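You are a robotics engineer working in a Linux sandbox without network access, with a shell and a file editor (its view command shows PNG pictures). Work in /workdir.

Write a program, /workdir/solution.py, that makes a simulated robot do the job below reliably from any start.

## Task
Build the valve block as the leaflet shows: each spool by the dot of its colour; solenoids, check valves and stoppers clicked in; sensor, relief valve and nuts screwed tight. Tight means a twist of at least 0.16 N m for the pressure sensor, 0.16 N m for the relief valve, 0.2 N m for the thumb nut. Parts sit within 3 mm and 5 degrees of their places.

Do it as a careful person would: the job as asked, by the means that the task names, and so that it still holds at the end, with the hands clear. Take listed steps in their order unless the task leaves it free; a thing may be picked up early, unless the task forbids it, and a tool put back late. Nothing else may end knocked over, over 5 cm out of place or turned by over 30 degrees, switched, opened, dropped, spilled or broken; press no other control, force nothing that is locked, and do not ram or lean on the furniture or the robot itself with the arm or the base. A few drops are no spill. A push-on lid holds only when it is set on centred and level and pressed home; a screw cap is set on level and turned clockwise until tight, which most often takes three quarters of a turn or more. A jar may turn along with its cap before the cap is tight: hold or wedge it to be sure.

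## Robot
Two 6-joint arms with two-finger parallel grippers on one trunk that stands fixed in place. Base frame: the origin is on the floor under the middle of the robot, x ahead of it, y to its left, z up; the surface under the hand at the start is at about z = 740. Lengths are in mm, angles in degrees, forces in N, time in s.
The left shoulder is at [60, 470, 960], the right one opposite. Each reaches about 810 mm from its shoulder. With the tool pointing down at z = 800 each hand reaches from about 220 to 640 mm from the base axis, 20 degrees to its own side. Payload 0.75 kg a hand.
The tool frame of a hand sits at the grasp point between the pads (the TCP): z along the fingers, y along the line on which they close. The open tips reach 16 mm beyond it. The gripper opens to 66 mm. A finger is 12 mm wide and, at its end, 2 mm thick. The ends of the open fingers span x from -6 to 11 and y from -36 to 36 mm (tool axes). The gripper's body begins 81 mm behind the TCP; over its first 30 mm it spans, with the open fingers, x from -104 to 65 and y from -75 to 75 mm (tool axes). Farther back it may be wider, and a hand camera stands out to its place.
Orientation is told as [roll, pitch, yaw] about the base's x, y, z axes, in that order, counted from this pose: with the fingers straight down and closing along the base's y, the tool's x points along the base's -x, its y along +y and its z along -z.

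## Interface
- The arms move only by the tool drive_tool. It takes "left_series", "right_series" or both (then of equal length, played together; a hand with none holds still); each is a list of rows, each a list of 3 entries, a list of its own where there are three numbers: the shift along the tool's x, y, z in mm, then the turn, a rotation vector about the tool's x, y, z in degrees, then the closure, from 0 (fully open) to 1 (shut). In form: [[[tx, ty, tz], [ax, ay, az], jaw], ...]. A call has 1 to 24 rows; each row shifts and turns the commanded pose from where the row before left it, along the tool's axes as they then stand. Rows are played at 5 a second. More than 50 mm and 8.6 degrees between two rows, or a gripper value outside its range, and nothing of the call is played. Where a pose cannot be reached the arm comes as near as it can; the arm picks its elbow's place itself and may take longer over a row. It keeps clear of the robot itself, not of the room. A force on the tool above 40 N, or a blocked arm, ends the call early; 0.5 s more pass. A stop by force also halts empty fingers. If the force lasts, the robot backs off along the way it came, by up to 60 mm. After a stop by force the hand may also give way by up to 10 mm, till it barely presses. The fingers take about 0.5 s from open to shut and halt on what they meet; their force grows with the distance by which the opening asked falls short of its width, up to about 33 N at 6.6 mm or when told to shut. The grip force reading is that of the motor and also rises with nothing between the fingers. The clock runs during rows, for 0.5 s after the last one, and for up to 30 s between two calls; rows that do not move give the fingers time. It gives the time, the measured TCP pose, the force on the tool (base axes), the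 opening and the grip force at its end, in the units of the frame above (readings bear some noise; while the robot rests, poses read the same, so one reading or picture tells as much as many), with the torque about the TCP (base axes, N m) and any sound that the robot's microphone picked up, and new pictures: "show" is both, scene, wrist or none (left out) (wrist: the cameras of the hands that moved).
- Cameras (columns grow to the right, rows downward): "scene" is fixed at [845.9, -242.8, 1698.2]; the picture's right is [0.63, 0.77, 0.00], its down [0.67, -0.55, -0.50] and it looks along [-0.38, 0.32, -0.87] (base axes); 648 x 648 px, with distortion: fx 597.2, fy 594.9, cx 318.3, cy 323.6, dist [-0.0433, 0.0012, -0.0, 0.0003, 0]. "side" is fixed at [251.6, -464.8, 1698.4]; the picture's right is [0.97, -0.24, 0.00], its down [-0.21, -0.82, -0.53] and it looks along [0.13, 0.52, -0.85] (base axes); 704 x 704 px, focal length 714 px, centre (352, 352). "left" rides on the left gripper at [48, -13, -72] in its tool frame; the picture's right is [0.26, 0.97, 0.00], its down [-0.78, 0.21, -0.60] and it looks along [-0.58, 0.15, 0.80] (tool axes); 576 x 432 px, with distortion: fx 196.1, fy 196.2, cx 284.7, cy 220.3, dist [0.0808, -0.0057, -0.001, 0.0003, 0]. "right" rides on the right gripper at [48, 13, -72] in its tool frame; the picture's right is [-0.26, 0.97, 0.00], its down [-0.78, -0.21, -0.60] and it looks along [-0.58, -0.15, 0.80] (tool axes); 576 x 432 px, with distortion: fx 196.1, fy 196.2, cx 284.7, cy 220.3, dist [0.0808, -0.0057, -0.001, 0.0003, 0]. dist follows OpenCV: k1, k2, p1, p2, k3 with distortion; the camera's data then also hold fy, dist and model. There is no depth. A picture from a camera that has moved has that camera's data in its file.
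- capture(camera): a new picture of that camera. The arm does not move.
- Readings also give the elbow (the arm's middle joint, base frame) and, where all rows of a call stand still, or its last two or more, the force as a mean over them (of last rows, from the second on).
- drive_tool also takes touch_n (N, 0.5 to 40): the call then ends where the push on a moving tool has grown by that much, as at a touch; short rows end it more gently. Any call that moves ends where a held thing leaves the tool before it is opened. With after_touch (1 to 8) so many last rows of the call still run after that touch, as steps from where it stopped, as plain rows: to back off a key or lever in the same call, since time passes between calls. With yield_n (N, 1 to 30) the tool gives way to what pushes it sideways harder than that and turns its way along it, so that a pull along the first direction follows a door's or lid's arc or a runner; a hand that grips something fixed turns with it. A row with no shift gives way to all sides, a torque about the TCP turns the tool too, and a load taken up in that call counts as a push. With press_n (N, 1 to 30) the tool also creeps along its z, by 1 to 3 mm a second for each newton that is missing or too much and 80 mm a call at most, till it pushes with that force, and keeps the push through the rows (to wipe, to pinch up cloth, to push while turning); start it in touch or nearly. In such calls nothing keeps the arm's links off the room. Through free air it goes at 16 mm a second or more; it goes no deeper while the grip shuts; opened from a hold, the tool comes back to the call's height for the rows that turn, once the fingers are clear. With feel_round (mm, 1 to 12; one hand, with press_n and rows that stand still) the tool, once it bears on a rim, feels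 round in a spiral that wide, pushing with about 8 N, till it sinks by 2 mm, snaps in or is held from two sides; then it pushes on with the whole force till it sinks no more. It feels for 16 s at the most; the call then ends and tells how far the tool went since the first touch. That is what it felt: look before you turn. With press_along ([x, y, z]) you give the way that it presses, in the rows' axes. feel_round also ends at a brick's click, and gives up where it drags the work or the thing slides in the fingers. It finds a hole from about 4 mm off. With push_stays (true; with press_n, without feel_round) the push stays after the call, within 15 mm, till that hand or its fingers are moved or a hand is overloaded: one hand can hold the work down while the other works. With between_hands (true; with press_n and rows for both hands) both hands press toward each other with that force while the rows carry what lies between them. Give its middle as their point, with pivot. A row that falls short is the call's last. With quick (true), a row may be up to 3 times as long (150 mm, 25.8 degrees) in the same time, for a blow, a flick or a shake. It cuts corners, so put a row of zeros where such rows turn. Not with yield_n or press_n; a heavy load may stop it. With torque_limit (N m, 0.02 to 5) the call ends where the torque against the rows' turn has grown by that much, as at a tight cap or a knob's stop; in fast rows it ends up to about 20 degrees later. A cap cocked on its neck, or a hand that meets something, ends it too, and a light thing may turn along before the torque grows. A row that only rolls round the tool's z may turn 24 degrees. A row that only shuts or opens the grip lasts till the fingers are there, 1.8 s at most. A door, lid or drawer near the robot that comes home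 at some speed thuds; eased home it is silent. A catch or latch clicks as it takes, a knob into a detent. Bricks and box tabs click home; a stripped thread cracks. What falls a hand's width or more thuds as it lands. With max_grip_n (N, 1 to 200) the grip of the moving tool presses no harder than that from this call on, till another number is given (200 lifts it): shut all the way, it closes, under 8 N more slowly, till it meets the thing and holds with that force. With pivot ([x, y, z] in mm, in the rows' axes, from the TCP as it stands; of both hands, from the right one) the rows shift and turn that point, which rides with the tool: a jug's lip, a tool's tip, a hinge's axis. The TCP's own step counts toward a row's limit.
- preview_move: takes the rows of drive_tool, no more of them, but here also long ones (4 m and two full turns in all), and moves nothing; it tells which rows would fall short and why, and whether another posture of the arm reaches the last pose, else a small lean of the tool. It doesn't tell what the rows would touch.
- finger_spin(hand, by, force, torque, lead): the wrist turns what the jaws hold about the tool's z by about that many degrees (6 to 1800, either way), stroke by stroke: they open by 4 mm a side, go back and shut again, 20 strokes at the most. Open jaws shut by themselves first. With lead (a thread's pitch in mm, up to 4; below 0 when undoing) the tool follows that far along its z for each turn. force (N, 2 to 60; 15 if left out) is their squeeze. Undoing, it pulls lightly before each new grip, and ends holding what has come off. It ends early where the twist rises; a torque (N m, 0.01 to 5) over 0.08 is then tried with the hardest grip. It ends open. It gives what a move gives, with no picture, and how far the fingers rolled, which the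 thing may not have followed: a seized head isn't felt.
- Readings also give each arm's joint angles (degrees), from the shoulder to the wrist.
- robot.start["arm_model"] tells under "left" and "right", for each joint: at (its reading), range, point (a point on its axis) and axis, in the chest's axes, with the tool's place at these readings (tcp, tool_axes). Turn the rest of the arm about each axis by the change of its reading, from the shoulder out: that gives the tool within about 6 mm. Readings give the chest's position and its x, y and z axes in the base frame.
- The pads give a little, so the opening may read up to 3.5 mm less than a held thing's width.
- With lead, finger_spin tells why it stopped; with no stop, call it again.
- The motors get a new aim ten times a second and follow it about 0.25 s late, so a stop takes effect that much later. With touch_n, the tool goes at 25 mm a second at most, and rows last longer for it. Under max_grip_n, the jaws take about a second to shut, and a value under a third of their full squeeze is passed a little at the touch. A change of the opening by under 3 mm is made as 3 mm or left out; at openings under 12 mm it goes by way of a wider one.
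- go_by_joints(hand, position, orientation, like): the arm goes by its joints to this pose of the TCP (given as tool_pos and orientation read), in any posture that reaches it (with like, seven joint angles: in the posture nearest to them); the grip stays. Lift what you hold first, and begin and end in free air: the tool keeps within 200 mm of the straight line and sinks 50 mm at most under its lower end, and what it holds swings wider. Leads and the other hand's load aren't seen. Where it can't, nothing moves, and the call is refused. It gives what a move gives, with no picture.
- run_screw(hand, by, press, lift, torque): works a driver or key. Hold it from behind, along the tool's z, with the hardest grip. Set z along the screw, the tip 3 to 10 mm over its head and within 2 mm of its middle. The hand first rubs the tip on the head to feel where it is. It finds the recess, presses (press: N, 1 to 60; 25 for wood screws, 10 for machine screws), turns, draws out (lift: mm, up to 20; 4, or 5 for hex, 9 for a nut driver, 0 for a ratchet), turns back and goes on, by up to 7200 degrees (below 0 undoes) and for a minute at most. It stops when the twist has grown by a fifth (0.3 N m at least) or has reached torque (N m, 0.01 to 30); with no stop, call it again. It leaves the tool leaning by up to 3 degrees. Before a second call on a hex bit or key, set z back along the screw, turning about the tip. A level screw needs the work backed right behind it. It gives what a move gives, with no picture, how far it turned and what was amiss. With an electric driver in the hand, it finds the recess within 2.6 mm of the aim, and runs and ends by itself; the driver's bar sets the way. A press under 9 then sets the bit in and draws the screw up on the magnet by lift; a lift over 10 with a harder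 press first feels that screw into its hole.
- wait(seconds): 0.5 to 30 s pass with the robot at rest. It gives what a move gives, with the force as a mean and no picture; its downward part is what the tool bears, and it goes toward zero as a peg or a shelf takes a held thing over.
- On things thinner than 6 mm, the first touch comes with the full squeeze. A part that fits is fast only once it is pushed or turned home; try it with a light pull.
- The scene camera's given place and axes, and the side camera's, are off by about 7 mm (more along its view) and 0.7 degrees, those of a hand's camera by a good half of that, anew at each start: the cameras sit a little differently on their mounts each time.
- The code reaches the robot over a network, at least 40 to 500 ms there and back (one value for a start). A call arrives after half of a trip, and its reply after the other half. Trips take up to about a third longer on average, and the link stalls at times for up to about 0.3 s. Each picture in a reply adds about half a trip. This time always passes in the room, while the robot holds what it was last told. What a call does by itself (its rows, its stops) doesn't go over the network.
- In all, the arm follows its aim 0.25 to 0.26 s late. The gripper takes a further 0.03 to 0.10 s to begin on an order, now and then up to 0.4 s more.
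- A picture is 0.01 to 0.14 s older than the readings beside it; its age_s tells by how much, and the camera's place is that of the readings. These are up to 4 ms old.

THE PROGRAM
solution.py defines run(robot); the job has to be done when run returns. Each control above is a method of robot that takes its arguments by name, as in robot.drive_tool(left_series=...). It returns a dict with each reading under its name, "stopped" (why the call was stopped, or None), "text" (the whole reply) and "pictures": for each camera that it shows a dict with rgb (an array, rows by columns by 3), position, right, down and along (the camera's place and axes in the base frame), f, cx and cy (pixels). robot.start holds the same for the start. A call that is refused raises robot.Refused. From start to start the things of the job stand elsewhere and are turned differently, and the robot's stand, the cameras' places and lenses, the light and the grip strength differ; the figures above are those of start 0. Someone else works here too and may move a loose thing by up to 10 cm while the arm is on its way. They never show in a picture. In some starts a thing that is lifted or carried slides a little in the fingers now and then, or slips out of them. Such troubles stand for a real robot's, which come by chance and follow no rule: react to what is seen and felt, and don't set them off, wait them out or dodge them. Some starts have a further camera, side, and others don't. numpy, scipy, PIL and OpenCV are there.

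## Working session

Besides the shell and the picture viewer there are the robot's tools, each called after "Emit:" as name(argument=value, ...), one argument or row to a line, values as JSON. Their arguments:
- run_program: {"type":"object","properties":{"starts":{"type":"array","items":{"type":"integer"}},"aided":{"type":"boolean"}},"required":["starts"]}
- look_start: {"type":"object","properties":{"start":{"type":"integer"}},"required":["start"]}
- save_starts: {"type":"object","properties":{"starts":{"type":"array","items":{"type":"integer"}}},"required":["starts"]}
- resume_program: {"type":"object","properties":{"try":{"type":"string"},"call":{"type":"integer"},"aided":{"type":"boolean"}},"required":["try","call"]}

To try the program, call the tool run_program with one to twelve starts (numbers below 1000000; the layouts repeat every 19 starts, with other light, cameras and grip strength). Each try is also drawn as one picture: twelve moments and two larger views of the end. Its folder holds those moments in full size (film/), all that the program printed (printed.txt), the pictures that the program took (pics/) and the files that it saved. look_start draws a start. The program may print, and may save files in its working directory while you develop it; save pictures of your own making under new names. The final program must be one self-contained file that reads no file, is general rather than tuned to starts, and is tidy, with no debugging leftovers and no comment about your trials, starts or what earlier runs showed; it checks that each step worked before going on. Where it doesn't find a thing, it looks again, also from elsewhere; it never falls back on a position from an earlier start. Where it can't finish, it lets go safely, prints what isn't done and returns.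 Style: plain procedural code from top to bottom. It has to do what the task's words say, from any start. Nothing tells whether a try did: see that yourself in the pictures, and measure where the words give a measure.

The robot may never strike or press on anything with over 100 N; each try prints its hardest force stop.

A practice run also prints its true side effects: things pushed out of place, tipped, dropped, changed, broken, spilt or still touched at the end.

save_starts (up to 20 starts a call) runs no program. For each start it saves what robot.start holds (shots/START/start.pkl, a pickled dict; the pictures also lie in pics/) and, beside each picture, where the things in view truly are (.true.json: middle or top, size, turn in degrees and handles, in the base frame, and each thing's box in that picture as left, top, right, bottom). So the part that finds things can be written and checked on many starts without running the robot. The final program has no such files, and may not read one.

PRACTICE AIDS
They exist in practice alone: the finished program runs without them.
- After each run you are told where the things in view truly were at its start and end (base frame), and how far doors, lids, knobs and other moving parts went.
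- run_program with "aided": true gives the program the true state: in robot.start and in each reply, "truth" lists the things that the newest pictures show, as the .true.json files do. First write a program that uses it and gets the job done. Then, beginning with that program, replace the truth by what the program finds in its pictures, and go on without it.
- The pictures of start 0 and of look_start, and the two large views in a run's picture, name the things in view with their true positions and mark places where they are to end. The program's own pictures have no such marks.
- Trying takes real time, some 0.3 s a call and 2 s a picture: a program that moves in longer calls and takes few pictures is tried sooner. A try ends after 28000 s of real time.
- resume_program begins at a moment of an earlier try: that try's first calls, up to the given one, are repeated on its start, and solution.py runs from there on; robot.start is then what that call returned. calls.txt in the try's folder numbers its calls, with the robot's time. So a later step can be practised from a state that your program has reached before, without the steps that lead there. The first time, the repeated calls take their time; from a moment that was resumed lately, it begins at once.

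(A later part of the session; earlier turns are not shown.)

```bash
cd /workdir && cat src/20_motion.py src/50_plan.py
```

```text
# ---------------------------------------------------------------- moving

class Trouble(Exception):
    """A step did not go as planned."""


def take_readings(reply):
    for hand, arm in ARM.items():
        if hand + "_joint angles" not in reply:
            continue
        read = np.delete(np.array(reply[hand + "_joint angles"], float), 2)
        roll, pitch, yaw = reply[hand + "_orientation"]
        axes = about(2, yaw) @ about(1, pitch) @ about(0, roll) @ TOOL_DOWN
        solved = posture(hand, np.array(reply[hand + "_tool_pos"], float), axes)
        arm["read"] = (read + solved) / 2 if np.abs(solved - read).max() < 0.4 else read
        arm["width"] = float(reply[hand + "_width"])
        arm["force"] = np.array(reply[hand + "_wrist_force"], float)
        arm["torque"] = np.array(reply[hand + "_wrist_torque"], float)
    STATE["time"] = reply.get("time", STATE.get("time", 0.0))
    if any(word in str(reply.get("heard")) for word in ("snap", "click")):
        STATE["click"] = STATE["time"]
    return reply


def call(control, **arguments):
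    try:
        return take_readings(getattr(STATE["robot"], control)(**arguments))
    except STATE["robot"].Refused as refusal:
        raise Trouble("the robot refused a call: %s" % refusal)


def joints_now(hand):
    return ARM[hand]["read"] + ARM[hand]["error"][:6]


def pose_now(hand):
    return tool_pose(hand, joints_now(hand))


def closure(opening):
    return float(np.clip(1 - opening / FULL_OPENING, 0, 1))


def still_rows(hand, count):
    return [[[0.0, 0.0, 0.0], [0.0, 0.0, 0.0], ARM[hand]["jaw"]]] * count


def rows_through(hand, orders, pace):
    """Rows that lead the commanded pose through joint orders. They are rounded as the robot rounds them."""
    rows, last = [], ARM[hand]["order"]
    p, axes = tool_pose(hand, last)
    for order in orders:
        share = np.linspace(0, 1, 25)
        places, frames_on_way = tool_pose(hand, last + share[:, None] * (order - last))
        steps = np.maximum(np.linalg.norm(np.diff(places, axis=0), axis=1) / 46,
                           np.linalg.norm(turn_vector(back(frames_on_way[:-1]) @ frames_on_way[1:]), axis=1) / 7.9) / pace
        gone = np.append(0, np.cumsum(steps + 1e-9))
        share = np.interp(np.linspace(0, gone[-1], int(gone[-1]) + 2)[1:], gone, share)
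        for place, frame in zip(*tool_pose(hand, last + share[:, None] * (order - last))):
            shift, twist = (axes.T @ (place - p)).round(1), turn_vector(axes.T @ frame).round(2)
            rows.append([shift.tolist(), twist.tolist(), ARM[hand]["jaw"]])
            p, axes = p + axes @ shift, axes @ turn(twist)
        last = order
    exact = posture(hand, p, axes)
    ARM[hand]["order"] = exact if np.abs(exact - last).max() < 0.5 else last.copy()
    return rows


def play(hand, orders, rest=0, show="none", pause=0, **options):
    """Drives through joint orders, with some rows at rest before and after them. Ends at the first stop."""
    rows = still_rows(hand, pause) + rows_through(hand, orders, 3 if options.get("quick") else 1) + still_rows(hand, rest)
    for first in range(0, len(rows), 24):
        last = first + 24 >= len(rows)
        reply = call("drive_tool", **{hand + "_series": rows[first:first + 24]}, show=show if last else "none", **options)
        if reply["stopped"] or "short by" in reply["text"]:
            set_order(hand)
            return {**reply, "stopped": reply["stopped"] or "out of reach"}
    return reply


def set_order(hand):
    """Orders the arm outright to where it is, so that the commanded pose is known again."""
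    order = ARM[hand]["read"] - sag(hand, joints_now(hand))
    for order in (order, np.clip(order, JOINT_LOW + 1, JOINT_HIGH - 1), ARM[hand]["read"]):
        p, axes = tool_pose(hand, order)
        p, angles = p.round(1), Rotation.from_matrix(axes @ TOOL_DOWN).as_euler("xyz", degrees=True).round(1)
        exact = posture(hand, p, Rotation.from_euler("xyz", angles, degrees=True).as_matrix() @ TOOL_DOWN)
        try:
            call("go_by_joints", hand=hand, position=p.tolist(), orientation=angles.tolist(), like=np.insert(order, 2, 0).tolist())
        except Trouble:
            continue
        ARM[hand]["order"] = exact if np.abs(exact - order).max() < 1 else order
        break
    ARM[hand].update(aim=joints_now(hand), way=np.zeros(6))


def set_opening(hand, opening, rows=2, **options):
    ARM[hand]["jaw"] = closure(opening)
    return play(hand, [], rows, **options)


def levers(hand, q):
    """Metres by which the elbow, the wrist and the hand's end (over the wrist) sink for a turn of each joint by one radian."""
    elbow, wrist, p, _ = (a[..., 2] for a in arm_points(hand, q + np.vstack([np.zeros(6), np.eye(6) * 0.01])))
    heights = np.stack([elbow, wrist, p - wrist], 1)
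    return (heights[0] - heights[1:]) / np.radians(0.01) / 1000


def sag(hand, q, push=0.0):
    """How far the joints stand from their orders under the arm's weight, while the fingertips push down with so many newtons."""
    lever = levers(hand, q)
    return (SAG * lever).sum(1) - COMPLIANCE * push * (lever @ [0, 1, 1.045])


def steer(hand, path, rest=0, push=0.0, **options):
    """Follows postures. Each joint's order makes up for its sag and runs ahead by what friction holds it back."""
    arm, orders = ARM[hand], []
    arm["way"] = arm["way"] * (np.abs(np.array(path) - arm["aim"]).max(0) > 0.06)
    for q, force in zip(path, np.broadcast_to(push, len(path))):
        moves = ((q - arm["aim"]) * arm["way"] > 0) | (np.abs(q - arm["aim"]) > 0.06)
        arm["way"] = np.where(moves, np.sign(q - arm["aim"]), arm["way"])
        arm["aim"] = np.where(moves, q, arm["aim"])
        friction = arm["friction"] + SAG_FRICTION * np.abs(sag(hand, q))
        orders.append(arm["aim"] - arm["error"][:6] - sag(hand, q, force) + arm["way"] * friction - arm["trim"])
    return play(hand, orders, rest, **options)


def relax(hand, **options):
    """Takes the strain off the arm where it stands."""
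    ARM[hand].update(aim=joints_now(hand), way=np.zeros(6), trim=np.zeros(6))
    return steer(hand, [joints_now(hand)], **options)


def postures(hand, p, axes):
    path = posture(hand, p, axes)
    if np.isnan(path).any():
        raise Trouble("the way leads out of reach")
    return path


def home_in(hand, p, axes, point, tolerance, above=UP):
    """Comes down to a tool pose with every joint under way, up to three times, till a point of the tool hits its place."""
    arm, heights = ARM[hand], np.array([16.0, 8.5, 3.5, 1.0, 0.0])
    path = postures(hand, p + above * heights[:, None], axes)
    way = np.where(path[-1] - path[-3] < -1e-3, -1.0, 1.0)
    path -= way * np.maximum([0.7, 0.7, 0.7, 1.2, 1.2, 1.2] - (path[-1] - path[0]) * way, 0) * heights[:, None] / heights[0]
    for attempt, gain in enumerate((0.9, 0.6, 0.0)):
        steer(hand, path[[2, 0, 0, 1, 2, 3, 4] if attempt else [0, 0, 1, 2, 3, 4]])
        now, off = pose_now(hand), np.clip(joints_now(hand) - arm["aim"], -0.8, 0.8)
        if attempt == 0:
            arm["friction"] = np.clip(arm["friction"] - 0.1 * off * way, FRICTION - 0.15, FRICTION + 0.2)
        if np.linalg.norm((now[0] + now[1] @ point - p - axes @ point) * [1, 1, 0.3]) < tolerance * (1 + 0.3 * attempt):
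            break
        arm["trim"] = arm["trim"] + gain * off


def held_points(hand):
    held = ARM[hand]["held"]
    return np.zeros((0, 3)) if held is None else hull_points(held)[::4]


def route(hand, goal, maps):
    """The corners of the roomiest way to a posture over everything in the maps."""
    start, best = joints_now(hand), (-np.inf, None)
    extra = np.vstack([finger_points(max(ARM[hand]["width"], FULL_OPENING * (1 - ARM[hand]["jaw"])))[:, ::3].reshape(-1, 3), held_points(hand)])
    for lift in (0, 5, 10, 16, 24, 34):
        raised = [np.maximum(q - [0, lift, 0, 0, 0, 0], np.minimum(q, JOINT_LOW + 3)) for q in (start, goal)]
        corners = [start] + raised * (lift > 0) + [goal]
        path = np.vstack([np.linspace(a, b, int(np.abs(b - a).max() / 2.5) + 3)[1:] for a, b in zip(corners, corners[1:])])
        places = tool_pose(hand, path)[0]
        from_ends = np.minimum(*(np.linalg.norm(places - tool_pose(hand, q)[0], axis=1) for q in (start, goal)))
        room = (arm_clearance(hand, maps, path, extra) - np.minimum(0.4 * from_ends, MARGINS[-1])).min()
        if room > best[0]:
            best = (room, corners[1:])
        if room >= 0:
            break
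    return best[1]


def travel(hand, goal, maps, rest=0, show="none"):
    """Goes to a posture through free air."""
    ARM[hand]["trim"] = np.zeros(6)
    reply = steer(hand, route(hand, goal, maps), rest, show=show)
    if reply["stopped"] == "out of reach":
        reply = steer(hand, route(hand, goal, maps), rest, show=show)
    if reply["stopped"]:
        withdraw(hand, 30)
        raise Trouble("the arm was stopped on its way: " + str(reply["stopped"]))
    return reply




# ---------------------------------------------------------------- planning the grasps

CRAMPED = np.array([np.inf, 8.0, 4.5, 2.2, 0.8, 0.0, 0.0, 0.0])
HOVER = 45.0
REGRASP_COST = 9.0


def thickness_between(kind, p, axis):
    """The width at which the fingers meet a part that lies in their middle plane."""
    if kind == "strap":
        return 2 * stack(kind)[2][0]
    face = np.array([(x, 0, z) for z in np.arange(15, -40, -2.0)
                     for x in np.linspace(*(np.interp(z, FINGER[:, 0], FINGER[:, k]) for k in (1, 2)), 9)]) - p
    low, high, radii, _ = stack(kind)
    along = (face @ axis)[:, None]
    room = (radii ** 2 - (face ** 2).sum(1, keepdims=True) + along ** 2) * (along > low) * (along < high)
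    return 2 * np.sqrt(max(room.max(), 0))


def grasps(kind):
    """The ways to hold a part, in the tool frame. The usual ones grip it where it can be fitted from."""
    key = ("grasps", kind)
    if key not in STATE:
        rows, (depth, *heights) = [], GRIPS[kind]
        for height in heights:
            for less, play in ((0, 9.0), (3 * (depth < 9), 6.5), (12 - depth, 6.5)):
                for axis in about(1, -np.arange(-180, 180, 7.5)) @ -UP:
                    p = np.array([3.5, 0, depth + less]) - (height - half_length(kind)) * axis
                    width, usual = thickness_between(kind, p, axis), (height == heights[0] or kind == "strap") and depth + less < 12
                    cost = 0.3 * less + (play < 9) + 2 * (height != heights[0]) + 3 * (depth + less >= 12)
                    rows.append((p, axis, [0, 1, 0], width, width + play, cost, usual))
        for side in (1, -1) if half_length(kind) < 30 else ():
            length = 2 * half_length(kind)
            rows += [([x, 0, depth], [0, side, 0], [1, 0, 0], length, length + 8, 4 + abs(x - 3.5), False)
                     for depth in (7, 9.5) for x in (0, 3.5, 7)]
        STATE[key] = dict(zip(("p", "axis", "across", "width", "opening", "cost", "usual"), map(np.array, zip(*rows))))
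    return STATE[key]


def grasp(kind, index):
    return {"kind": kind, "index": index, **{name: column[index] for name, column in grasps(kind).items()}}


def tool_for(held, p, axis, line):
    """The tool pose that puts a held part at a place and along an axis, with the grasp's cross line along a given line."""
    line = unit(line - axis * (line * axis).sum(-1, keepdims=True))
    axes = (np.stack([axis + 0 * line, line, cross(axis + 0 * line, line)], -1)
            @ np.stack([held["axis"], held["across"], cross(held["axis"], held["across"])], -2))
    return p - apply(axes, held["p"]), axes


def way_in(axes):
    """The steepest line along which the open fingers pass by what lies between them."""
    return unit(UP - axes[..., 1] * axes[..., 2:, 1])


def cross_lines(kind, axis, exact):
    """The lines square to a part's axis along which it may be gripped."""
    rolls = np.arange(0, 360, 7.5 if exact else 20)
    if abs(axis[2]) < 0.7:
        rolls = np.add.outer([0.0, 180.0], np.arange(-50, 51, 10) if exact else [-20, 0, 20]).ravel()
    rolls = np.radians([0, 180] if kind == "strap" else rolls)
    u, v = square_to(axis)
    return np.outer(np.cos(rolls), u) + np.outer(np.sin(rolls), v)


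def tool_cost(hand, p, axes, rise, opening, maps, floor):
    """How awkward tool poses are that are reached from above: infinite where they can't be had."""
    q = posture(hand, p, axes)
    good = np.nonzero(slack(hand, q) > 0)[0]
    room = np.full(len(q), -1.0)
    room[good] = np.minimum(slack(hand, q[good]), slack(hand, posture(hand, p[good] + way_in(axes[good]) * rise, axes[good])))
    cost = np.where(room > 0, np.maximum(14 - room, 0) / 5 + np.maximum(25 - q[:, 4], 0) / 8 + np.abs(q[:, 3]) / 70 + np.abs(q[:, 5]) / 250
                    + (angle_between(axes[:, :, 2], -UP) / 35) ** 2 + np.abs(axes[:, 2, 1]) * 6, np.inf)
    good = np.nonzero(room > 0)[0]
    if maps is not None and len(good):
        fingers = (finger_points(0) + opening[good, None, None, None] * np.array([[[0, 0.5, 0]], [[0, -0.5, 0]]])).reshape(len(good), -1, 3)
        fingers = (p[good, None] + fingers @ back(axes[good])).astype(np.float32)
        free = (fingers[..., 2] > height_at(maps[..., 0], fingers) - 0.8).all(1)
        cost[good[~free]], good, fingers = np.inf, good[free], fingers[free]
        if len(good):
            fingers[..., 2] = np.maximum(fingers[..., 2], floor + 9.5)
            body = arm_clearance(hand, maps, q[good], np.zeros((0, 3)))
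            margin = np.minimum(np.maximum(clearance(maps, fingers), 0), np.where(body < 8, body * 0.6, body))
            cost[good] += CRAMPED[np.searchsorted(MARGINS, margin, side="right")]
    return cost


def loosened(held, axis, slip):
    """Grasps in which the closing fingers are to swing a part round by some degrees and to shift it by some mm, and its axis then."""
    swing, shift = slip
    return ({**held, "p": held["p"] + [0, shift, 0], "opening": held["opening"] + 0.7 * abs(swing) + 2 * abs(shift)},
            about(2, swing) @ axis)


def floor_under(p):
    return height_at(STATE["heights"], p + ring(4) * 4).min()


def grasp_costs(kind, places, axis, wanted, maps=None, rise=HOVER, slip=(0, 0), path=False):
    """For a part at some places, or along a path of them: the cost of each wanted grasp by each hand, and its cross line."""
    table, axis = loosened(grasps(kind), axis, slip)
    lines, wanted = cross_lines(kind, axis, maps is not None), wanted & (table["opening"] <= FULL_OPENING)
    shift, axes = tool_for({name: table[name][:, None] for name in ("p", "axis", "across")}, np.zeros(3), axis, lines[None])
    kept = np.nonzero((axes[..., 2, 2] < -0.5) & (np.abs(axes[..., 2, 1]) < 0.6) & wanted[:, None])
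    p, axes = (places[:, None] + shift[kept]).reshape(-1, 3), np.tile(axes[kept], (len(places), 1, 1))
    opening = np.tile(table["opening"][kept[0]], len(places))
    costs = np.full((len(places), 2) + shift.shape[:2], np.inf, np.float32)
    floor = floor_under(places[0])
    for k, hand in enumerate(SIDE):
        costs[:, k][:, kept[0], kept[1]] = tool_cost(hand, p, axes, rise, opening, maps, floor).reshape(len(places), -1)
    costs = costs.max(0) if path else costs
    return costs.min(-1) + table["cost"] / 2, lines[costs.argmin(-1)]


def pick_costs(part, maps, freedom):
    """For each hand and grasp: the cost of taking a part up, the cross line, and the slip as the fingers close."""
    kind, table = part["kind"], grasps(part["kind"])
    slips = [(0, 0)]
    if freedom > 2 and kind != "strap":
        slips += [(0, 7), (0, -7), (0, 14), (0, -14), (0, 21), (0, -21)]
        if abs(part["axis"][2]) < 0.3:
            slips += [(swing * a, shift * b) for swing, shift in ((15, 0), (30, 0), (43, 0), (15, 9), (30, 4)) for a in (1, -1) for b in (1, -1)]
    slips = np.array(list(dict.fromkeys(slips)))
    middle = (np.abs(((table["p"] - [3.5, 0, 9]) * table["axis"]).sum(1)) < 14) & (table["axis"][:, 1] == 0)
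    costs, lines = (np.concatenate(column) for column in zip(*(
        grasp_costs(kind, part["p"][None], part["axis"], (table["usual"] | (freedom > 1)) & (middle | (slip[0] == 0)), maps, slip=slip)
        for slip in slips)))
    costs = costs + (np.abs(slips) @ [0.11, 0.25] + 2 * slips.any(1))[:, None, None]
    best = costs.argmin(0)
    return costs.min(0) + part.get("failed", 0), np.take_along_axis(lines, best[None, ..., None], 0)[0], slips[best]


def seat(kind, x, y):
    """A part as it is to sit in the block."""
    half = STRAP_THICKNESS / 2 if kind == "strap" else half_length(kind)
    axis = about(2, STATE["fixture"]["block"][3])[:, 1] if kind == "strap" else UP
    return {"kind": kind, "p": on_fixture("block", [x, y, FITS[kind][2] + half]), "axis": axis}


def raised_to(seat, height):
    """The middle of a part that stands over its seat with its lower end at some height over the block's top."""
    return seat["p"] + UP * (height - FITS[seat["kind"]][2])


def seat_costs(seat, maps):
    kind, (meets, let_go, _) = seat["kind"], FITS[seat["kind"]]
    costs, lines = grasp_costs(kind, raised_to(seat, let_go)[None], seat["axis"], grasps(kind)["usual"], maps, meets - let_go + 28)
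    return costs[0] + STATE["failed"].get(kind, 0), lines[0]


def blame(hand, held):
    """Further costs for a grasp that failed and for those like it."""
    alike = angle_between(grasps(held["kind"])["axis"], held["axis"]) < 20
    return 1 + 3.0 * np.outer([other == hand for other in SIDE], alike)


def free_places(kind, maps, near):
    """Places on the mat with room for a part and the fingers, the nearest to a point first."""
    low, high = STATE["bench"]
    xs, ys = np.arange(low[0] + 55, STATE["fixture"]["block"][0] + 60, 14), np.arange(low[1] + 55, high[1] - 55, 14)
    grid = np.stack(np.meshgrid(xs, ys, [TABLE_Z]), -1).reshape(-1, 3)
    around = np.vstack([ring(8) * 12, ring(16) * (half_length(kind) + 10)]) + UP * 9.5
    grid = grid[clearance(maps, grid[:, None] + around) >= MARGINS[-1]]
    places = np.zeros((0, 3))
    for place in grid[np.argsort(np.linalg.norm(grid[:, :2] - near[:2], axis=1))]:
        if len(places) < 40 and np.linalg.norm(places - place, axis=1).min(initial=99) > 50:
            places = np.vstack([places, place])
    return places


def stations(kind, maps, near, wanted):
    """Poses in which a part can be put down to be gripped anew, with a first guess at the costs of the grasps there."""
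    places, poses, costs = free_places(kind, maps, near), [], [np.zeros((0, 2, len(wanted)))]
    for axis in [UP] * (kind != "check valve") + list(ring(12)) if len(places) else []:
        middles = places + UP * (half_length(kind) if axis[2] else stack(kind)[2].max())
        poses += [{"kind": kind, "p": p, "axis": axis} for p in middles]
        costs.append(grasp_costs(kind, middles, axis, wanted)[0] + 1.5)
    return poses, np.concatenate(costs)


def plan_move(part, seats, freedom, to_seat=True, holder=None):
    """The next move of a part toward one of some seats. Freedom 1 allows ways over the table, 2 any grasp, 3 slips."""
    kind, maps, usual = part["kind"], obstacles(part), grasps(part["kind"])["usual"]
    if holder is None:
        source, source_lines, slips = pick_costs(part, maps, freedom)
    else:
        source, source_lines, slips = np.full((2, len(usual)), np.inf), np.zeros((2, len(usual), 3)), np.zeros((2, len(usual), 2))
        source[list(SIDE).index(holder), ARM[holder]["held"]["index"]] = 0
    ends, onward = list(seats), np.zeros(len(seats))
    costs, lines = (list(column) for column in zip(*(seat_costs(seat, maps) for seat in seats)))
    costs, wanted = np.array(costs), usual | (source.min(0) < source.min() + 4)
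    if freedom and kind != "strap" and np.isfinite(source).any():
        poses, guessed = stations(kind, obstacles(), (part["p"] + seats[0]["p"]) / 2, wanted)
        ends, lines, costs = ends + poses, lines + [None] * len(poses), np.concatenate([costs, guessed])
        onward = np.append(onward, np.full(len(poses), np.inf))
    barred = np.where((np.arange(len(ends)) < len(seats))[:, None, None] & (slips.any(-1) | (not to_seat)), np.inf, 0)
    for _ in range(40):
        rests = [onward]
        for _ in range(2):
            holding = (costs + rests[-1][:, None, None]).min(0)
            rests.append(np.minimum(onward, (costs + holding).min((1, 2)) + REGRASP_COST))
        chain, start = [], source + barred
        for rest in rests[::-1]:
            options = start + costs + rest[:, None, None]
            chain.append((options.min(),) + np.unravel_index(options.argmin(), options.shape))
            start = costs[chain[-1][1]]
            if chain[-1][1] < len(seats):
                break
        vague = [end for _, end, _, _ in chain if lines[end] is None]
        if not vague or not np.isfinite(chain[0][0]):
            break
        for end in vague:
            costs[end], lines[end] = (a[0] for a in grasp_costs(kind, ends[end]["p"][None], ends[end]["axis"], wanted, maps))
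    total, end, hand, index = chain[0]
    if not np.isfinite(total) or lines[end] is None:
        return {"cost": np.inf}
    return {"cost": total, "part": part, "hand": list(SIDE)[hand], "grasp": index, "slip": slips[hand, index], "end": ends[end],
            "to seat": end < len(seats), "line": source_lines[hand, index], "end line": lines[end][hand, index]}


def best_move(parts, seats):
    """The best move of any of some parts; more freedom is taken only where the moves without it are awkward."""
    best = {"cost": np.inf}
    for freedom, enough in enumerate((REGRASP_COST + 6, REGRASP_COST + 14, REGRASP_COST + 20, np.inf)):
        best = min([best] + [plan_move(part, seats, freedom) for part in parts], key=lambda move: move["cost"])
        if best["cost"] < enough:
            break
    return best


def push_goals(part):
    """Straight pushes after which a part could be taken up, as cost, direction and length, the best first."""
    maps, goals, lengths = obstacles(part), [], np.arange(25.0, 130, 20)
    hull = np.maximum(hull_points(part)[::3], [0, -np.inf, TABLE_Z + 5])
    for way in ring(16):
        costs = []
        for length in lengths:
            if clearance(maps, hull + way * length) >= 0 and length == lengths[len(costs)]:
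                costs.append(min(pick_costs({**part, "p": part["p"] + way * length, "failed": 0}, maps, 2)[0].min(), 30))
        goals += [(np.mean(costs[max(k - 1, 0):k + 2]) + lengths[k] / 30 + 4 * abs(way @ part["axis"]), way, lengths[k])
                  for k in range(len(costs)) if costs[k] < 30]
    return sorted(goals, key=lambda goal: goal[0])


def plan_push(part):
    """The best move in which a long part, held by its upper end, pushes a part to where it can be taken up."""
    maps, best = obstacles(part), {"cost": np.inf}
    pushers = [other for other in but(STATE["loose"], part) if 20 < half_length(other["kind"]) < 40]
    sources = [pick_costs(other, obstacles(other), 2) for other in pushers]
    axes = [UP] + [unit(UP + 0.6 * unit((shoulder - part["p"]) * [1, 1, 0])) for shoulder in STATE["shoulder"].values()]
    for gain, way, length in push_goals(part)[:30]:
        for kind, axis in product(sorted({other["kind"] for other in pushers}), axes) if gain + 6 < best["cost"] else ():
            radius, table = stack(kind)[2][0], grasps(kind)
            near = radius + 1 - ((hull_points(part) - part["p"]) @ way).min()
            path = part["p"] * [1, 1, 0] + np.outer(np.linspace(-near - 7, length - near, 5), way)
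            path += UP * (TABLE_Z + 4 + radius * np.hypot(*axis[:2]))
            if clearance(maps, path[:, None] + ring(8) * radius).min() < MARGINS[1]:
                continue
            path += axis * half_length(kind)
            costs, lines = grasp_costs(kind, path, axis, ((GRIP_POINT - table["p"]) * table["axis"]).sum(1) > 4, maps, path=True)
            for other, (source, source_lines, slips) in zip(pushers, sources):
                if other["kind"] == kind and gain + (source + costs).min() < best["cost"]:
                    at = np.unravel_index((source + costs).argmin(), costs.shape)
                    best = {"cost": gain + source[at] + costs[at], "part": other, "hand": list(SIDE)[at[0]], "grasp": at[1],
                            "slip": slips[at], "line": source_lines[at], "pushed": part, "shift": way * length,
                            "path": path[[0, -1]], "end axis": axis, "end line": lines[at]}
    return best
```

```bash
cd /workdir && cat src/55_looking.py src/70_main.py
```

```text
# ---------------------------------------------------------------- looking with the hands

def park_posture(hand):
    return posture(hand, np.array([300.0, SIDE[hand] * 560, 1020]), tool_axes(0))


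def park(hand):
    if np.abs(joints_now(hand) - park_posture(hand)).max() > 8:
        travel(hand, park_posture(hand), obstacles())


def take_turn(hand):
    """Gets the other arm out of the way."""
    for other in SIDE:
        if other != hand:
            park(other)


def hand_view(hand, reply):
    return make_view(reply["pictures"][hand], hand)


def view_from(hand, q, maps, opening=FULL_OPENING):
    take_turn(hand)
    ARM[hand]["jaw"] = closure(opening)
    return hand_view(hand, travel(hand, q, maps, 2, "wrist"))


def lofty_maps():
    """Maps for moving about while not all parts are known."""
    return np.maximum(obstacles(), np.float32(TABLE_Z + 105))


def look_postures(hand, target, maps, distances):
    """Postures in free air from which a hand's camera sees a place ahead of the open fingers, and where the camera is then."""
    yaw, pitch, distance = (a.ravel() for a in np.meshgrid(np.arange(-180, 180, 15.0), np.arange(-50, 51, 10.0), distances))
    axes = np.concatenate([tool_axes(yaw, pitch)] + [tool_axes(yaw, pitch * 0.5) @ about(0, roll) for roll in (-25, 25)])
    eye = target - apply(axes, np.tile(distance, 3)[:, None] * (MOUNT_AXES[hand] @ unit([0, -0.5, 1])))
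    q = posture(hand, eye - axes @ MOUNT_PLACE[hand], axes)
    good = np.nonzero((slack(hand, q) > 3) & (q[:, 4] > 20) & (eye[:, 2] - target[2] > 0.5 * np.tile(distance, 3)))[0]
    good = good[in_sight(STATE["heights"], target + UP * 4, eye[good])]
    if len(good):
        good = good[arm_clearance(hand, maps, q[good], finger_points(FULL_OPENING)[:, ::2]) >= MARGINS[-1]]
    return q[good], eye[good]


def find_block():
    """Looks for the block with every camera, before and after the arms make way. Gives the fixed cameras' views."""
    views = [make_view(picture, camera) for camera, picture in STATE["robot"].start["pictures"].items()]
    for hand in SIDE:
        set_order(hand)
        steer(hand, [park_posture(hand)])
    fixed = [make_view(call("capture", camera=camera)["pictures"][camera], camera) for camera in STATE["camera error"]]
    found = [find_fixture(view, "block") for view in views + fixed]
    for hand, side in SIDE.items():
        if max(score for score, _ in found) < 0.45:
            for y in (280, 60):
                reply = steer(hand, [posture(hand, np.array([340.0, side * y, 1000]), tool_axes(0))], 2, show="wrist")
                found.append(find_fixture(hand_view(hand, reply), "block"))
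            steer(hand, [park_posture(hand)])
    STATE["fixture"]["block"] = max(found, key=lambda option: option[0])[1]
    if any([sight(view, "block", 3) for view in fixed]):
        calibrate()
    STATE["heights"] = height_map()
    return fixed


def unlike_postures(hand, target, count):
    """Postures for looking at a place that differ as much as may be, the plainest first."""
    q = look_postures(hand, target, lofty_maps(), (200, 260))[0]
    q = q[(slack(hand, q) > 6) & (np.abs(q[:, 5]) < 130) & (np.abs(q[:, 3]) < 75)]
    chosen = [q[np.abs(q[:, 3:] - [0, 80, 0]).sum(1).argmin()]] if len(q) else []
    for _ in range(count - 1 if len(q) else 0):
        chosen.append(q[np.min([np.linalg.norm((q - other) * [1, 2, 1, 1, 1, 0.5], axis=1) for other in chosen], 0).argmax()])
    return chosen


def sight_fixtures(view, degrees):
    return any([sight(view, name, degrees) for name, pose in STATE["fixture"].items() if in_picture(view, project(view, pose[:3]), 20)])


def calibrate_arm(hand, tray, views):
    """Learns an arm's errors from pictures of the block and of the tray on its side, which it adds to the views."""
    sightings = 0
    for name, count in (("block", 5), (tray, 2)):
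        if name not in STATE["fixture"]:
            likely = on_fixture("block", FIXTURES[name]["likely"])
            STATE["fixture"][name] = max((find_fixture(view, name, likely) for view in views), key=lambda option: option[0])[1]
        options = unlike_postures(hand, STATE["fixture"][name][:3], count + 4)
        planned = options[:1] + sorted(options[1:count], key=lambda q: q[5])
        for k, q in enumerate(planned + options[count:]):
            if k < count or sightings < 4:
                views.append(view_from(hand, q, lofty_maps()))
                if sight_fixtures(views[-1], 10 if sightings < 1 else 5 if sightings < 4 else 3):
                    sightings += 1
                    calibrate()
        if sightings < 3:
            raise Trouble("the block could not be made out")
        ARM[hand]["calibrated"] = True
        for view in views:
            place_view(view)
    STATE["lens"][hand] = {name: views[-1][name] for name in ("rgb", "f", "centre", "dist", "hidden")}


def bench_spots():
    """Places all over the bench where a part could be."""
    (low, high), block = STATE["bench"], STATE["fixture"]["block"]
    xs, ys = np.arange(STAND_FRONT + 20, block[0] + 290, 40), np.arange(block[1] - 560, block[1] + 561, 40)
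    spots = np.stack(np.meshgrid(xs, ys, [0.0]), -1).reshape(-1, 3)
    spots[:, 2] = height_at(STATE["heights"], spots) + 12
    return spots[(spots[:, 2] < block[2] + 14) & (spots[:, :2] > low).all(1) & (spots[:, :2] < high).all(1)]


def shows(hand, p, axes, spots):
    """How well a hand's camera shows some spots from each of many poses, from 0 to 0.6."""
    lens, way = STATE["lens"][hand], (spots - p[:, None]).astype(np.float32)
    uv, distance = pixels(lens, way @ axes.astype(np.float32)), np.linalg.norm(way, axis=2)
    good = in_picture(lens, uv, 15) & ~unseen(lens, uv) & (way[..., 2] < -0.5 * distance)
    for rise in (12, 26, 42):
        passed = spots + way * (rise / np.minimum(way[..., 2:], -1))
        good &= passed[..., 2] > height_at(STATE["heights"], passed)
    return 0.6 * good * np.clip((480 - distance) / 220, 0, 1)


def sweep(spots, count, least, views=()):
    """Takes up to so many pictures, till each spot is shown from two sides or little more is to be gained."""
    maps, options, chosen, need = lofty_maps(), {}, {hand: [] for hand in SIDE}, np.ones(len(spots))
    for view in views:
        if view["camera"] in SIDE:
            need *= 1 - shows(view["camera"], view["p"][None], view["axes"][None], spots)[0]
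    for hand, side in SIDE.items():
        x, y, yaw, pitch = STATE["random"].uniform([220, -150, -180, -30], [680, 720, 180, 25], (1500, 4)).T
        q = posture(hand, np.column_stack([x, y * side, 0 * x + TABLE_Z + 165]), tool_axes(yaw, pitch))
        q = q[(slack(hand, q) > 5) & (np.abs(q[:, 5]) < 110)]
        q = q[arm_clearance(hand, maps, q, finger_points(FULL_OPENING)[:, ::2]) >= MARGINS[-1]]
        options[hand] = q, shows(hand, *camera_pose(hand, q - ARM[hand]["error"][:6], ARM[hand]["error"]), spots)
    for _ in range(count):
        gain, k, hand = max((gains.max(), gains.argmax(), hand) for hand in SIDE for gains in [options[hand][1] @ need ** 2])
        if gain > least:
            chosen[hand].append(options[hand][0][k])
            need *= 1 - options[hand][1][k]
    fresh = []
    for hand in sorted(SIDE, key=lambda hand: -np.abs(joints_now(hand) - park_posture(hand)).max()):
        for _ in range(len(chosen[hand])):
            nearest = np.argmin([np.abs(q - joints_now(hand)).max() for q in chosen[hand]])
            fresh.append(view_from(hand, chosen[hand].pop(nearest), maps))
    return fresh


def dot_colour(views, y):
    place, redness = on_fixture("block", [DOT_X, y, 0]), 0.0
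    for view in best_views(views, place, 5):
        red, _, blue = sample(view["rgb"], project(view, place + ring(6) * 2)).mean(0) * STATE["gain"][view["camera"]]
        redness += (red - blue) / (red + blue + 1)
    return "red" if redness > 0 else "blue"


def survey():
    """Calibrates the arms and finds the fixtures, the dots' colours and the parts."""
    views = find_block()
    for hand, tray in (("left", "short tray"), ("right", "long tray")):
        calibrate_arm(hand, tray, views)
    balance_colours(views)
    find_bench(views)
    fresh = sweep(bench_spots(), 10, 3.5, views)
    for view in fresh + [view for view in views if view["camera"] not in SIDE]:
        sight_fixtures(view, 1 if view["camera"] in SIDE else 3)
    calibrate()
    views += fresh
    for view in views:
        place_view(view)
    balance_colours(views)
    find_bench(views)
    STATE["dots"] = {y: dot_colour(views, y) + " spool" for y in BORE_Y}
    STATE["counts"].update({kind: list(STATE["dots"].values()).count(kind) for kind in ("red spool", "blue spool")})
    add_parts(views, ["strap"])
    for strap in STATE["loose"]:
        if strap["p"][2] > TABLE_Z + 12:
            STATE["rest"] = np.append(strap["p"] - UP * STRAP_THICKNESS / 2, STATE["fixture"]["block"][3])
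            STATE["heights"] = height_map()
    for view in views:
        view.pop("evidence", None)
    add_parts(views, COUNTS)


# ---------------------------------------------------------------- keeping track of the parts

def loose_part(kind, p, axis, share=0.6):
    return {"kind": kind, "p": p, "axis": axis, "share": share, "sure": False}


def of_kind(parts, kind):
    return [part for part in parts if part["kind"] == kind]


def but(parts, *left_out):
    return [part for part in parts if not any(part is other for other in left_out)]


def still_to_fit(kind):
    return STATE["counts"][kind] - len(of_kind(STATE["fitted"], kind))


def forget(part):
    STATE["loose"] = but(STATE["loose"], part)
    STATE["last seen"][part["kind"]] = part["p"]


def hollowness(part, views):
    """From -1 to 1: how clearly the views show a stopper's upper end dark and hollow and its lower end solid."""
    total, weights, circle = 0.0, 0.3, ring(12)[:, :2] @ np.array(square_to(part["axis"]))
    for view in views:
        facing = unit(view["p"] - part["p"]) @ part["axis"]
        end = part["p"] + part["axis"] * np.sign(facing) * half_length(part["kind"])
        uv = project(view, end + np.array([2.5 * circle, 6.5 * circle]))
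        middle, rim = sample(view["rgb"], uv)[..., 0] + 10.0
        weight = np.clip(abs(facing) * 3 - 0.8, 0, 1) * view["free"].take(pixel_index(view, uv[0])).all() * view["f"][0] / np.linalg.norm(view["p"] - end)
        total += weight * np.sign(facing) * np.clip(np.log(np.percentile(rim, 70) / np.median(middle)) * 4 - 1, -1, 1)
        weights += weight
    return total / weights


def measure(part, views, others):
    """A part fitted anew to some views; a squat one is tried in all the ways in which it can rest."""
    kind, views = part["kind"], [free_pixels(view, others) for view in views]
    axes = [part["axis"]] + ([UP, -UP] + list(ring(6)) if kind in ("nut", "stopper") else [])
    options = [climb(kind, part["p"][None], axis[None], views, (2, 1.5, 1, 0.5)) for axis in axes]
    if kind == "stopper":
        options = [refine(option, views) for option in options]
        options += [rated({**option, "axis": -option["axis"]}, views) for option in options]
        new = max(options, key=lambda option: option["share"] * option["seen"] + 0.1 * hollowness(option, views)
                  + 0.025 * option["axis"] @ (part["axis"] + UP) - 0.5 * oddness(kind, option["p"][None], option["axis"][None])[0])
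    else:
        new = refine(max(options, key=lambda option: option["merit"]), views)
    if abs(new["axis"][2]) > 0.985:
        new["axis"] = UP * np.sign(new["axis"][2])
    return {**new, "views": views}


def add_parts(views, kinds, doubtful=(), centre=np.zeros(3), reach=np.inf):
    """Adds to the loose parts what some views show near a place. Of a kind that has too many, the least sure go."""
    loose, whole = STATE["loose"], np.isinf(reach)
    wanted = {kind: 0 for kind in COUNTS}
    wanted.update({kind: still_to_fit(kind) - sum(whole or part["sure"] for part in of_kind(loose, kind)) for kind in kinds})
    found = find_parts(views, loose + STATE["fitted"], wanted, doubtful, centre, reach)
    for part in found:
        new = measure(part, part["views"], but(loose + STATE["fitted"] + found, part))
        lacking = still_to_fit(new["kind"]) > len(of_kind(STATE["loose"], new["kind"]))
        if new["share"] > (0.2 if lacking else 0.55):
            STATE["loose"] = STATE["loose"] + [loose_part(new["kind"], new["p"], new["axis"], new["share"])]
    for kind in kinds:
        ranked = sorted(of_kind(STATE["loose"], kind), key=lambda part: -part["share"] - part["sure"] - (np.linalg.norm(part["p"] - centre) < reach))
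        STATE["loose"] = but(STATE["loose"], *ranked[still_to_fit(kind):])


def review(views, centre, reach=75.0):
    """Brings the loose parts near a place up to date from close views."""
    doubtful, dropped = [], []
    for part in sorted(STATE["loose"], key=lambda part: np.linalg.norm(part["p"] - centre)):
        near = best_views(views, part["p"], 4)
        if np.linalg.norm(part["p"][:2] - centre[:2]) < reach and near:
            new = measure(part, near, but(STATE["loose"] + STATE["fitted"], part))
            if new["seen"] > 0.25 and new["share"] > 0.45:
                if len(near) > 1 or not part["sure"]:
                    part.update(p=new["p"], axis=new["axis"], share=new["share"], sure=len(near) > 1)
            elif new["seen"] > 0.25:
                forget(part)
                doubtful.append(new)
                dropped.append(part)
    known = list(STATE["loose"])
    add_parts(views, COUNTS, doubtful, centre, reach + 90 * bool(dropped))
    for new in but(STATE["loose"], *known):
        for old in of_kind(dropped, new["kind"]):
            if np.linalg.norm(old["p"] - new["p"]) < 15:
                old.update(new, sure=len(best_views(views, new["p"], 2)) > 1)
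                STATE["loose"] = but(STATE["loose"], new, old) + [old]


def look_from_aside(hand, part, eyes, next_q):
    """A picture of a part that adds the most to those from some places."""
    q, eye = look_postures(hand, part["p"], obstacles(part), (150, 190, 240))
    if not len(q):
        return []
    toward = eye - part["p"]
    cost = (sum(np.maximum(50 - angle_between(toward, other - part["p"]), 0) for other in eyes) + np.linalg.norm(toward, axis=1) / 4
            + np.abs(q - next_q).max(1) / 6 + np.abs(np.abs(angle_between(toward, part["axis"]) - 90) - 45 * (part["kind"] == "stopper")) / 3)
    return [view_from(hand, q[cost.argmin()], obstacles())]


def inspect(part):
    """Looks at a part from two sides with the hand that comes closer."""
    views = []
    for hand in sorted(SIDE, key=lambda hand: np.linalg.norm(STATE["shoulder"][hand] - part["p"])) * 2:
        for _ in range(2 - len(views)):
            views += look_from_aside(hand, part, [view["p"] for view in views], joints_now(hand))
    review(views, part["p"])
    STATE["looks"] = views


def search(kind):
    """Looks for a missing part, first round the place where it was last, then all over the bench."""
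    spots, last = bench_spots(), STATE["last seen"].pop(kind, None)
    STATE["looks"] = []
    if last is not None:
        views = sweep(spots[np.linalg.norm(spots[:, :2] - last[:2], axis=1) < 150], 4, 1.0)
        add_parts(views, COUNTS, (), last, 220)
    if len(of_kind(STATE["loose"], kind)) < still_to_fit(kind) and STATE["searches"] < 4:
        STATE["searches"] += 1
        add_parts(sweep(spots, 16, 2.0), COUNTS)


# ---------------------------------------------------------------- the job

def leaflet_steps():
    """The seats in the order of the leaflet, in groups of one kind."""
    steps = [[seat(kind, BORE_X, y) for y in BORE_Y if STATE["dots"][y] == kind] for kind in ("red spool", "blue spool")]
    steps += [[seat("solenoid", BORE_X, y) for y in BORE_Y], [seat("strap", BORE_X, 0)], [seat("nut", BORE_X, y) for y in STUD_Y]]
    steps += [[seat(kind, PORT_X, y) for y in ys] for kind, ys in (
        ("strainer", [90]), ("sensor", [90]), ("relief valve", [-90]), ("check valve", [54, -54]), ("stopper", [18, -18]))]
    return [seats for seats in steps if seats]


def carry_out(move):
    if look_before(move):
        take_up(move)
        (put_in if move["to seat"] else put_down)(move["hand"], move["end"], move["end line"])


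def shut_in(part, steps):
    """Whether the parts that are fitted before a part would make it hard to take up."""
    upto = [seats[0]["kind"] for seats in steps].index(part["kind"])
    if part["p"][0] < STATE["fixture"]["block"][0] + 30 or "spool" in part["kind"]:
        return False
    later = obstacles(part, further=[seat for seats in steps[:upto + 1] for seat in seats])
    if pick_costs(part, later, 1)[0].min() < 8:
        return False
    now, cost = pick_costs(part, obstacles(part), 3)[0].min(), pick_costs(part, later, 3)[0].min()
    return cost >= max(8, now + 2)


def fetch_early(steps):
    """Brings the parts that the growing assembly would shut in to a free place."""
    all_seats, passed = sum(steps, []), []
    for _ in range(60):
        try:
            clear_hands(all_seats)
            parts = [part for part in but(STATE["loose"], *passed) if of_kind(all_seats, part["kind"])]
            if not parts:
                return
            part = min(parts, key=lambda part: part.get("visits", 0) // 3)
            part["visits"] = part.get("visits", 0) + 1
            if part["visits"] > 8 or not shut_in(part, steps):
                passed.append(part)
                continue
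            move = plan_move(part, of_kind(all_seats, part["kind"]), 3, False)
            if np.isfinite(move["cost"]):
                carry_out(move)
            else:
                make_room(part, all_seats)
        except Trouble as trouble:
            print("Trying again:", trouble)


def make_room(part, all_seats):
    """For a part that can't be taken up: moves a neighbour out of the way, or else the part itself."""
    if not part["sure"]:
        return inspect(part)
    for other in sorted(but(STATE["loose"], part), key=lambda other: np.linalg.norm(other["p"] - part["p"]))[:4]:
        if np.isfinite(pick_costs(part, obstacles(part, other), 3)[0].min()):
            move = plan_move(other, of_kind(all_seats, other["kind"]), 3, False)
            if np.isfinite(move["cost"]):
                return carry_out(move)
    move = plan_push(part)
    if not np.isfinite(move["cost"]):
        part["sure"] = False
        raise Trouble("the %s can't be got at" % part["kind"])
    if look_before(move):
        push_aside(move)


def advance(seats, all_seats):
    """Does the next thing that brings a part nearer to one of some empty seats."""
    kind = seats[0]["kind"]
    parts = of_kind(STATE["loose"], kind)
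    if not parts:
        return search(kind)
    move = best_move(parts, seats)
    if np.isfinite(move["cost"]):
        carry_out(move)
    else:
        make_room(min(parts, key=lambda part: part["sure"]), all_seats)


def do_step(seats, all_seats):
    """Fills some seats, with a limited number of attempts. Tells whether that worked."""
    for _ in range(10 + 6 * len(seats)):
        empty = but(seats, *[part["seat"] for part in STATE["fitted"]])
        begun = [part for part in STATE["fitted"] if not part["done"]]
        if not empty and not begun:
            return True
        try:
            clear_hands(all_seats)
            if begun:
                (screw_tight if begun[0]["kind"] in THREADS else press_home)(begun[0])
            else:
                advance(empty, all_seats)
        except Trouble as trouble:
            print("Trying again:", trouble)
    return False


def finish(all_seats):
    """Sets down what is still held and takes the hands away."""
    for _ in range(3):
        try:
            clear_hands(all_seats)
            for hand in SIDE:
                park(hand)
            return
        except Trouble as trouble:
            print("Trying again:", trouble)


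def run(robot):
    begin(robot)
    try:
        survey()
    except Trouble as trouble:
        print("Nothing is fitted:", trouble)
        return
    steps = leaflet_steps()
    all_seats = sum(steps, [])
    fetch_early(steps)
    for seats in steps:
        if not do_step(seats, all_seats):
            break
    finish(all_seats)
    left = but(all_seats, *[part["seat"] for part in STATE["fitted"] if part["done"]])
    print("Not done: " + ", ".join(seat["kind"] for seat in left) if left else "The valve block is built.")
```

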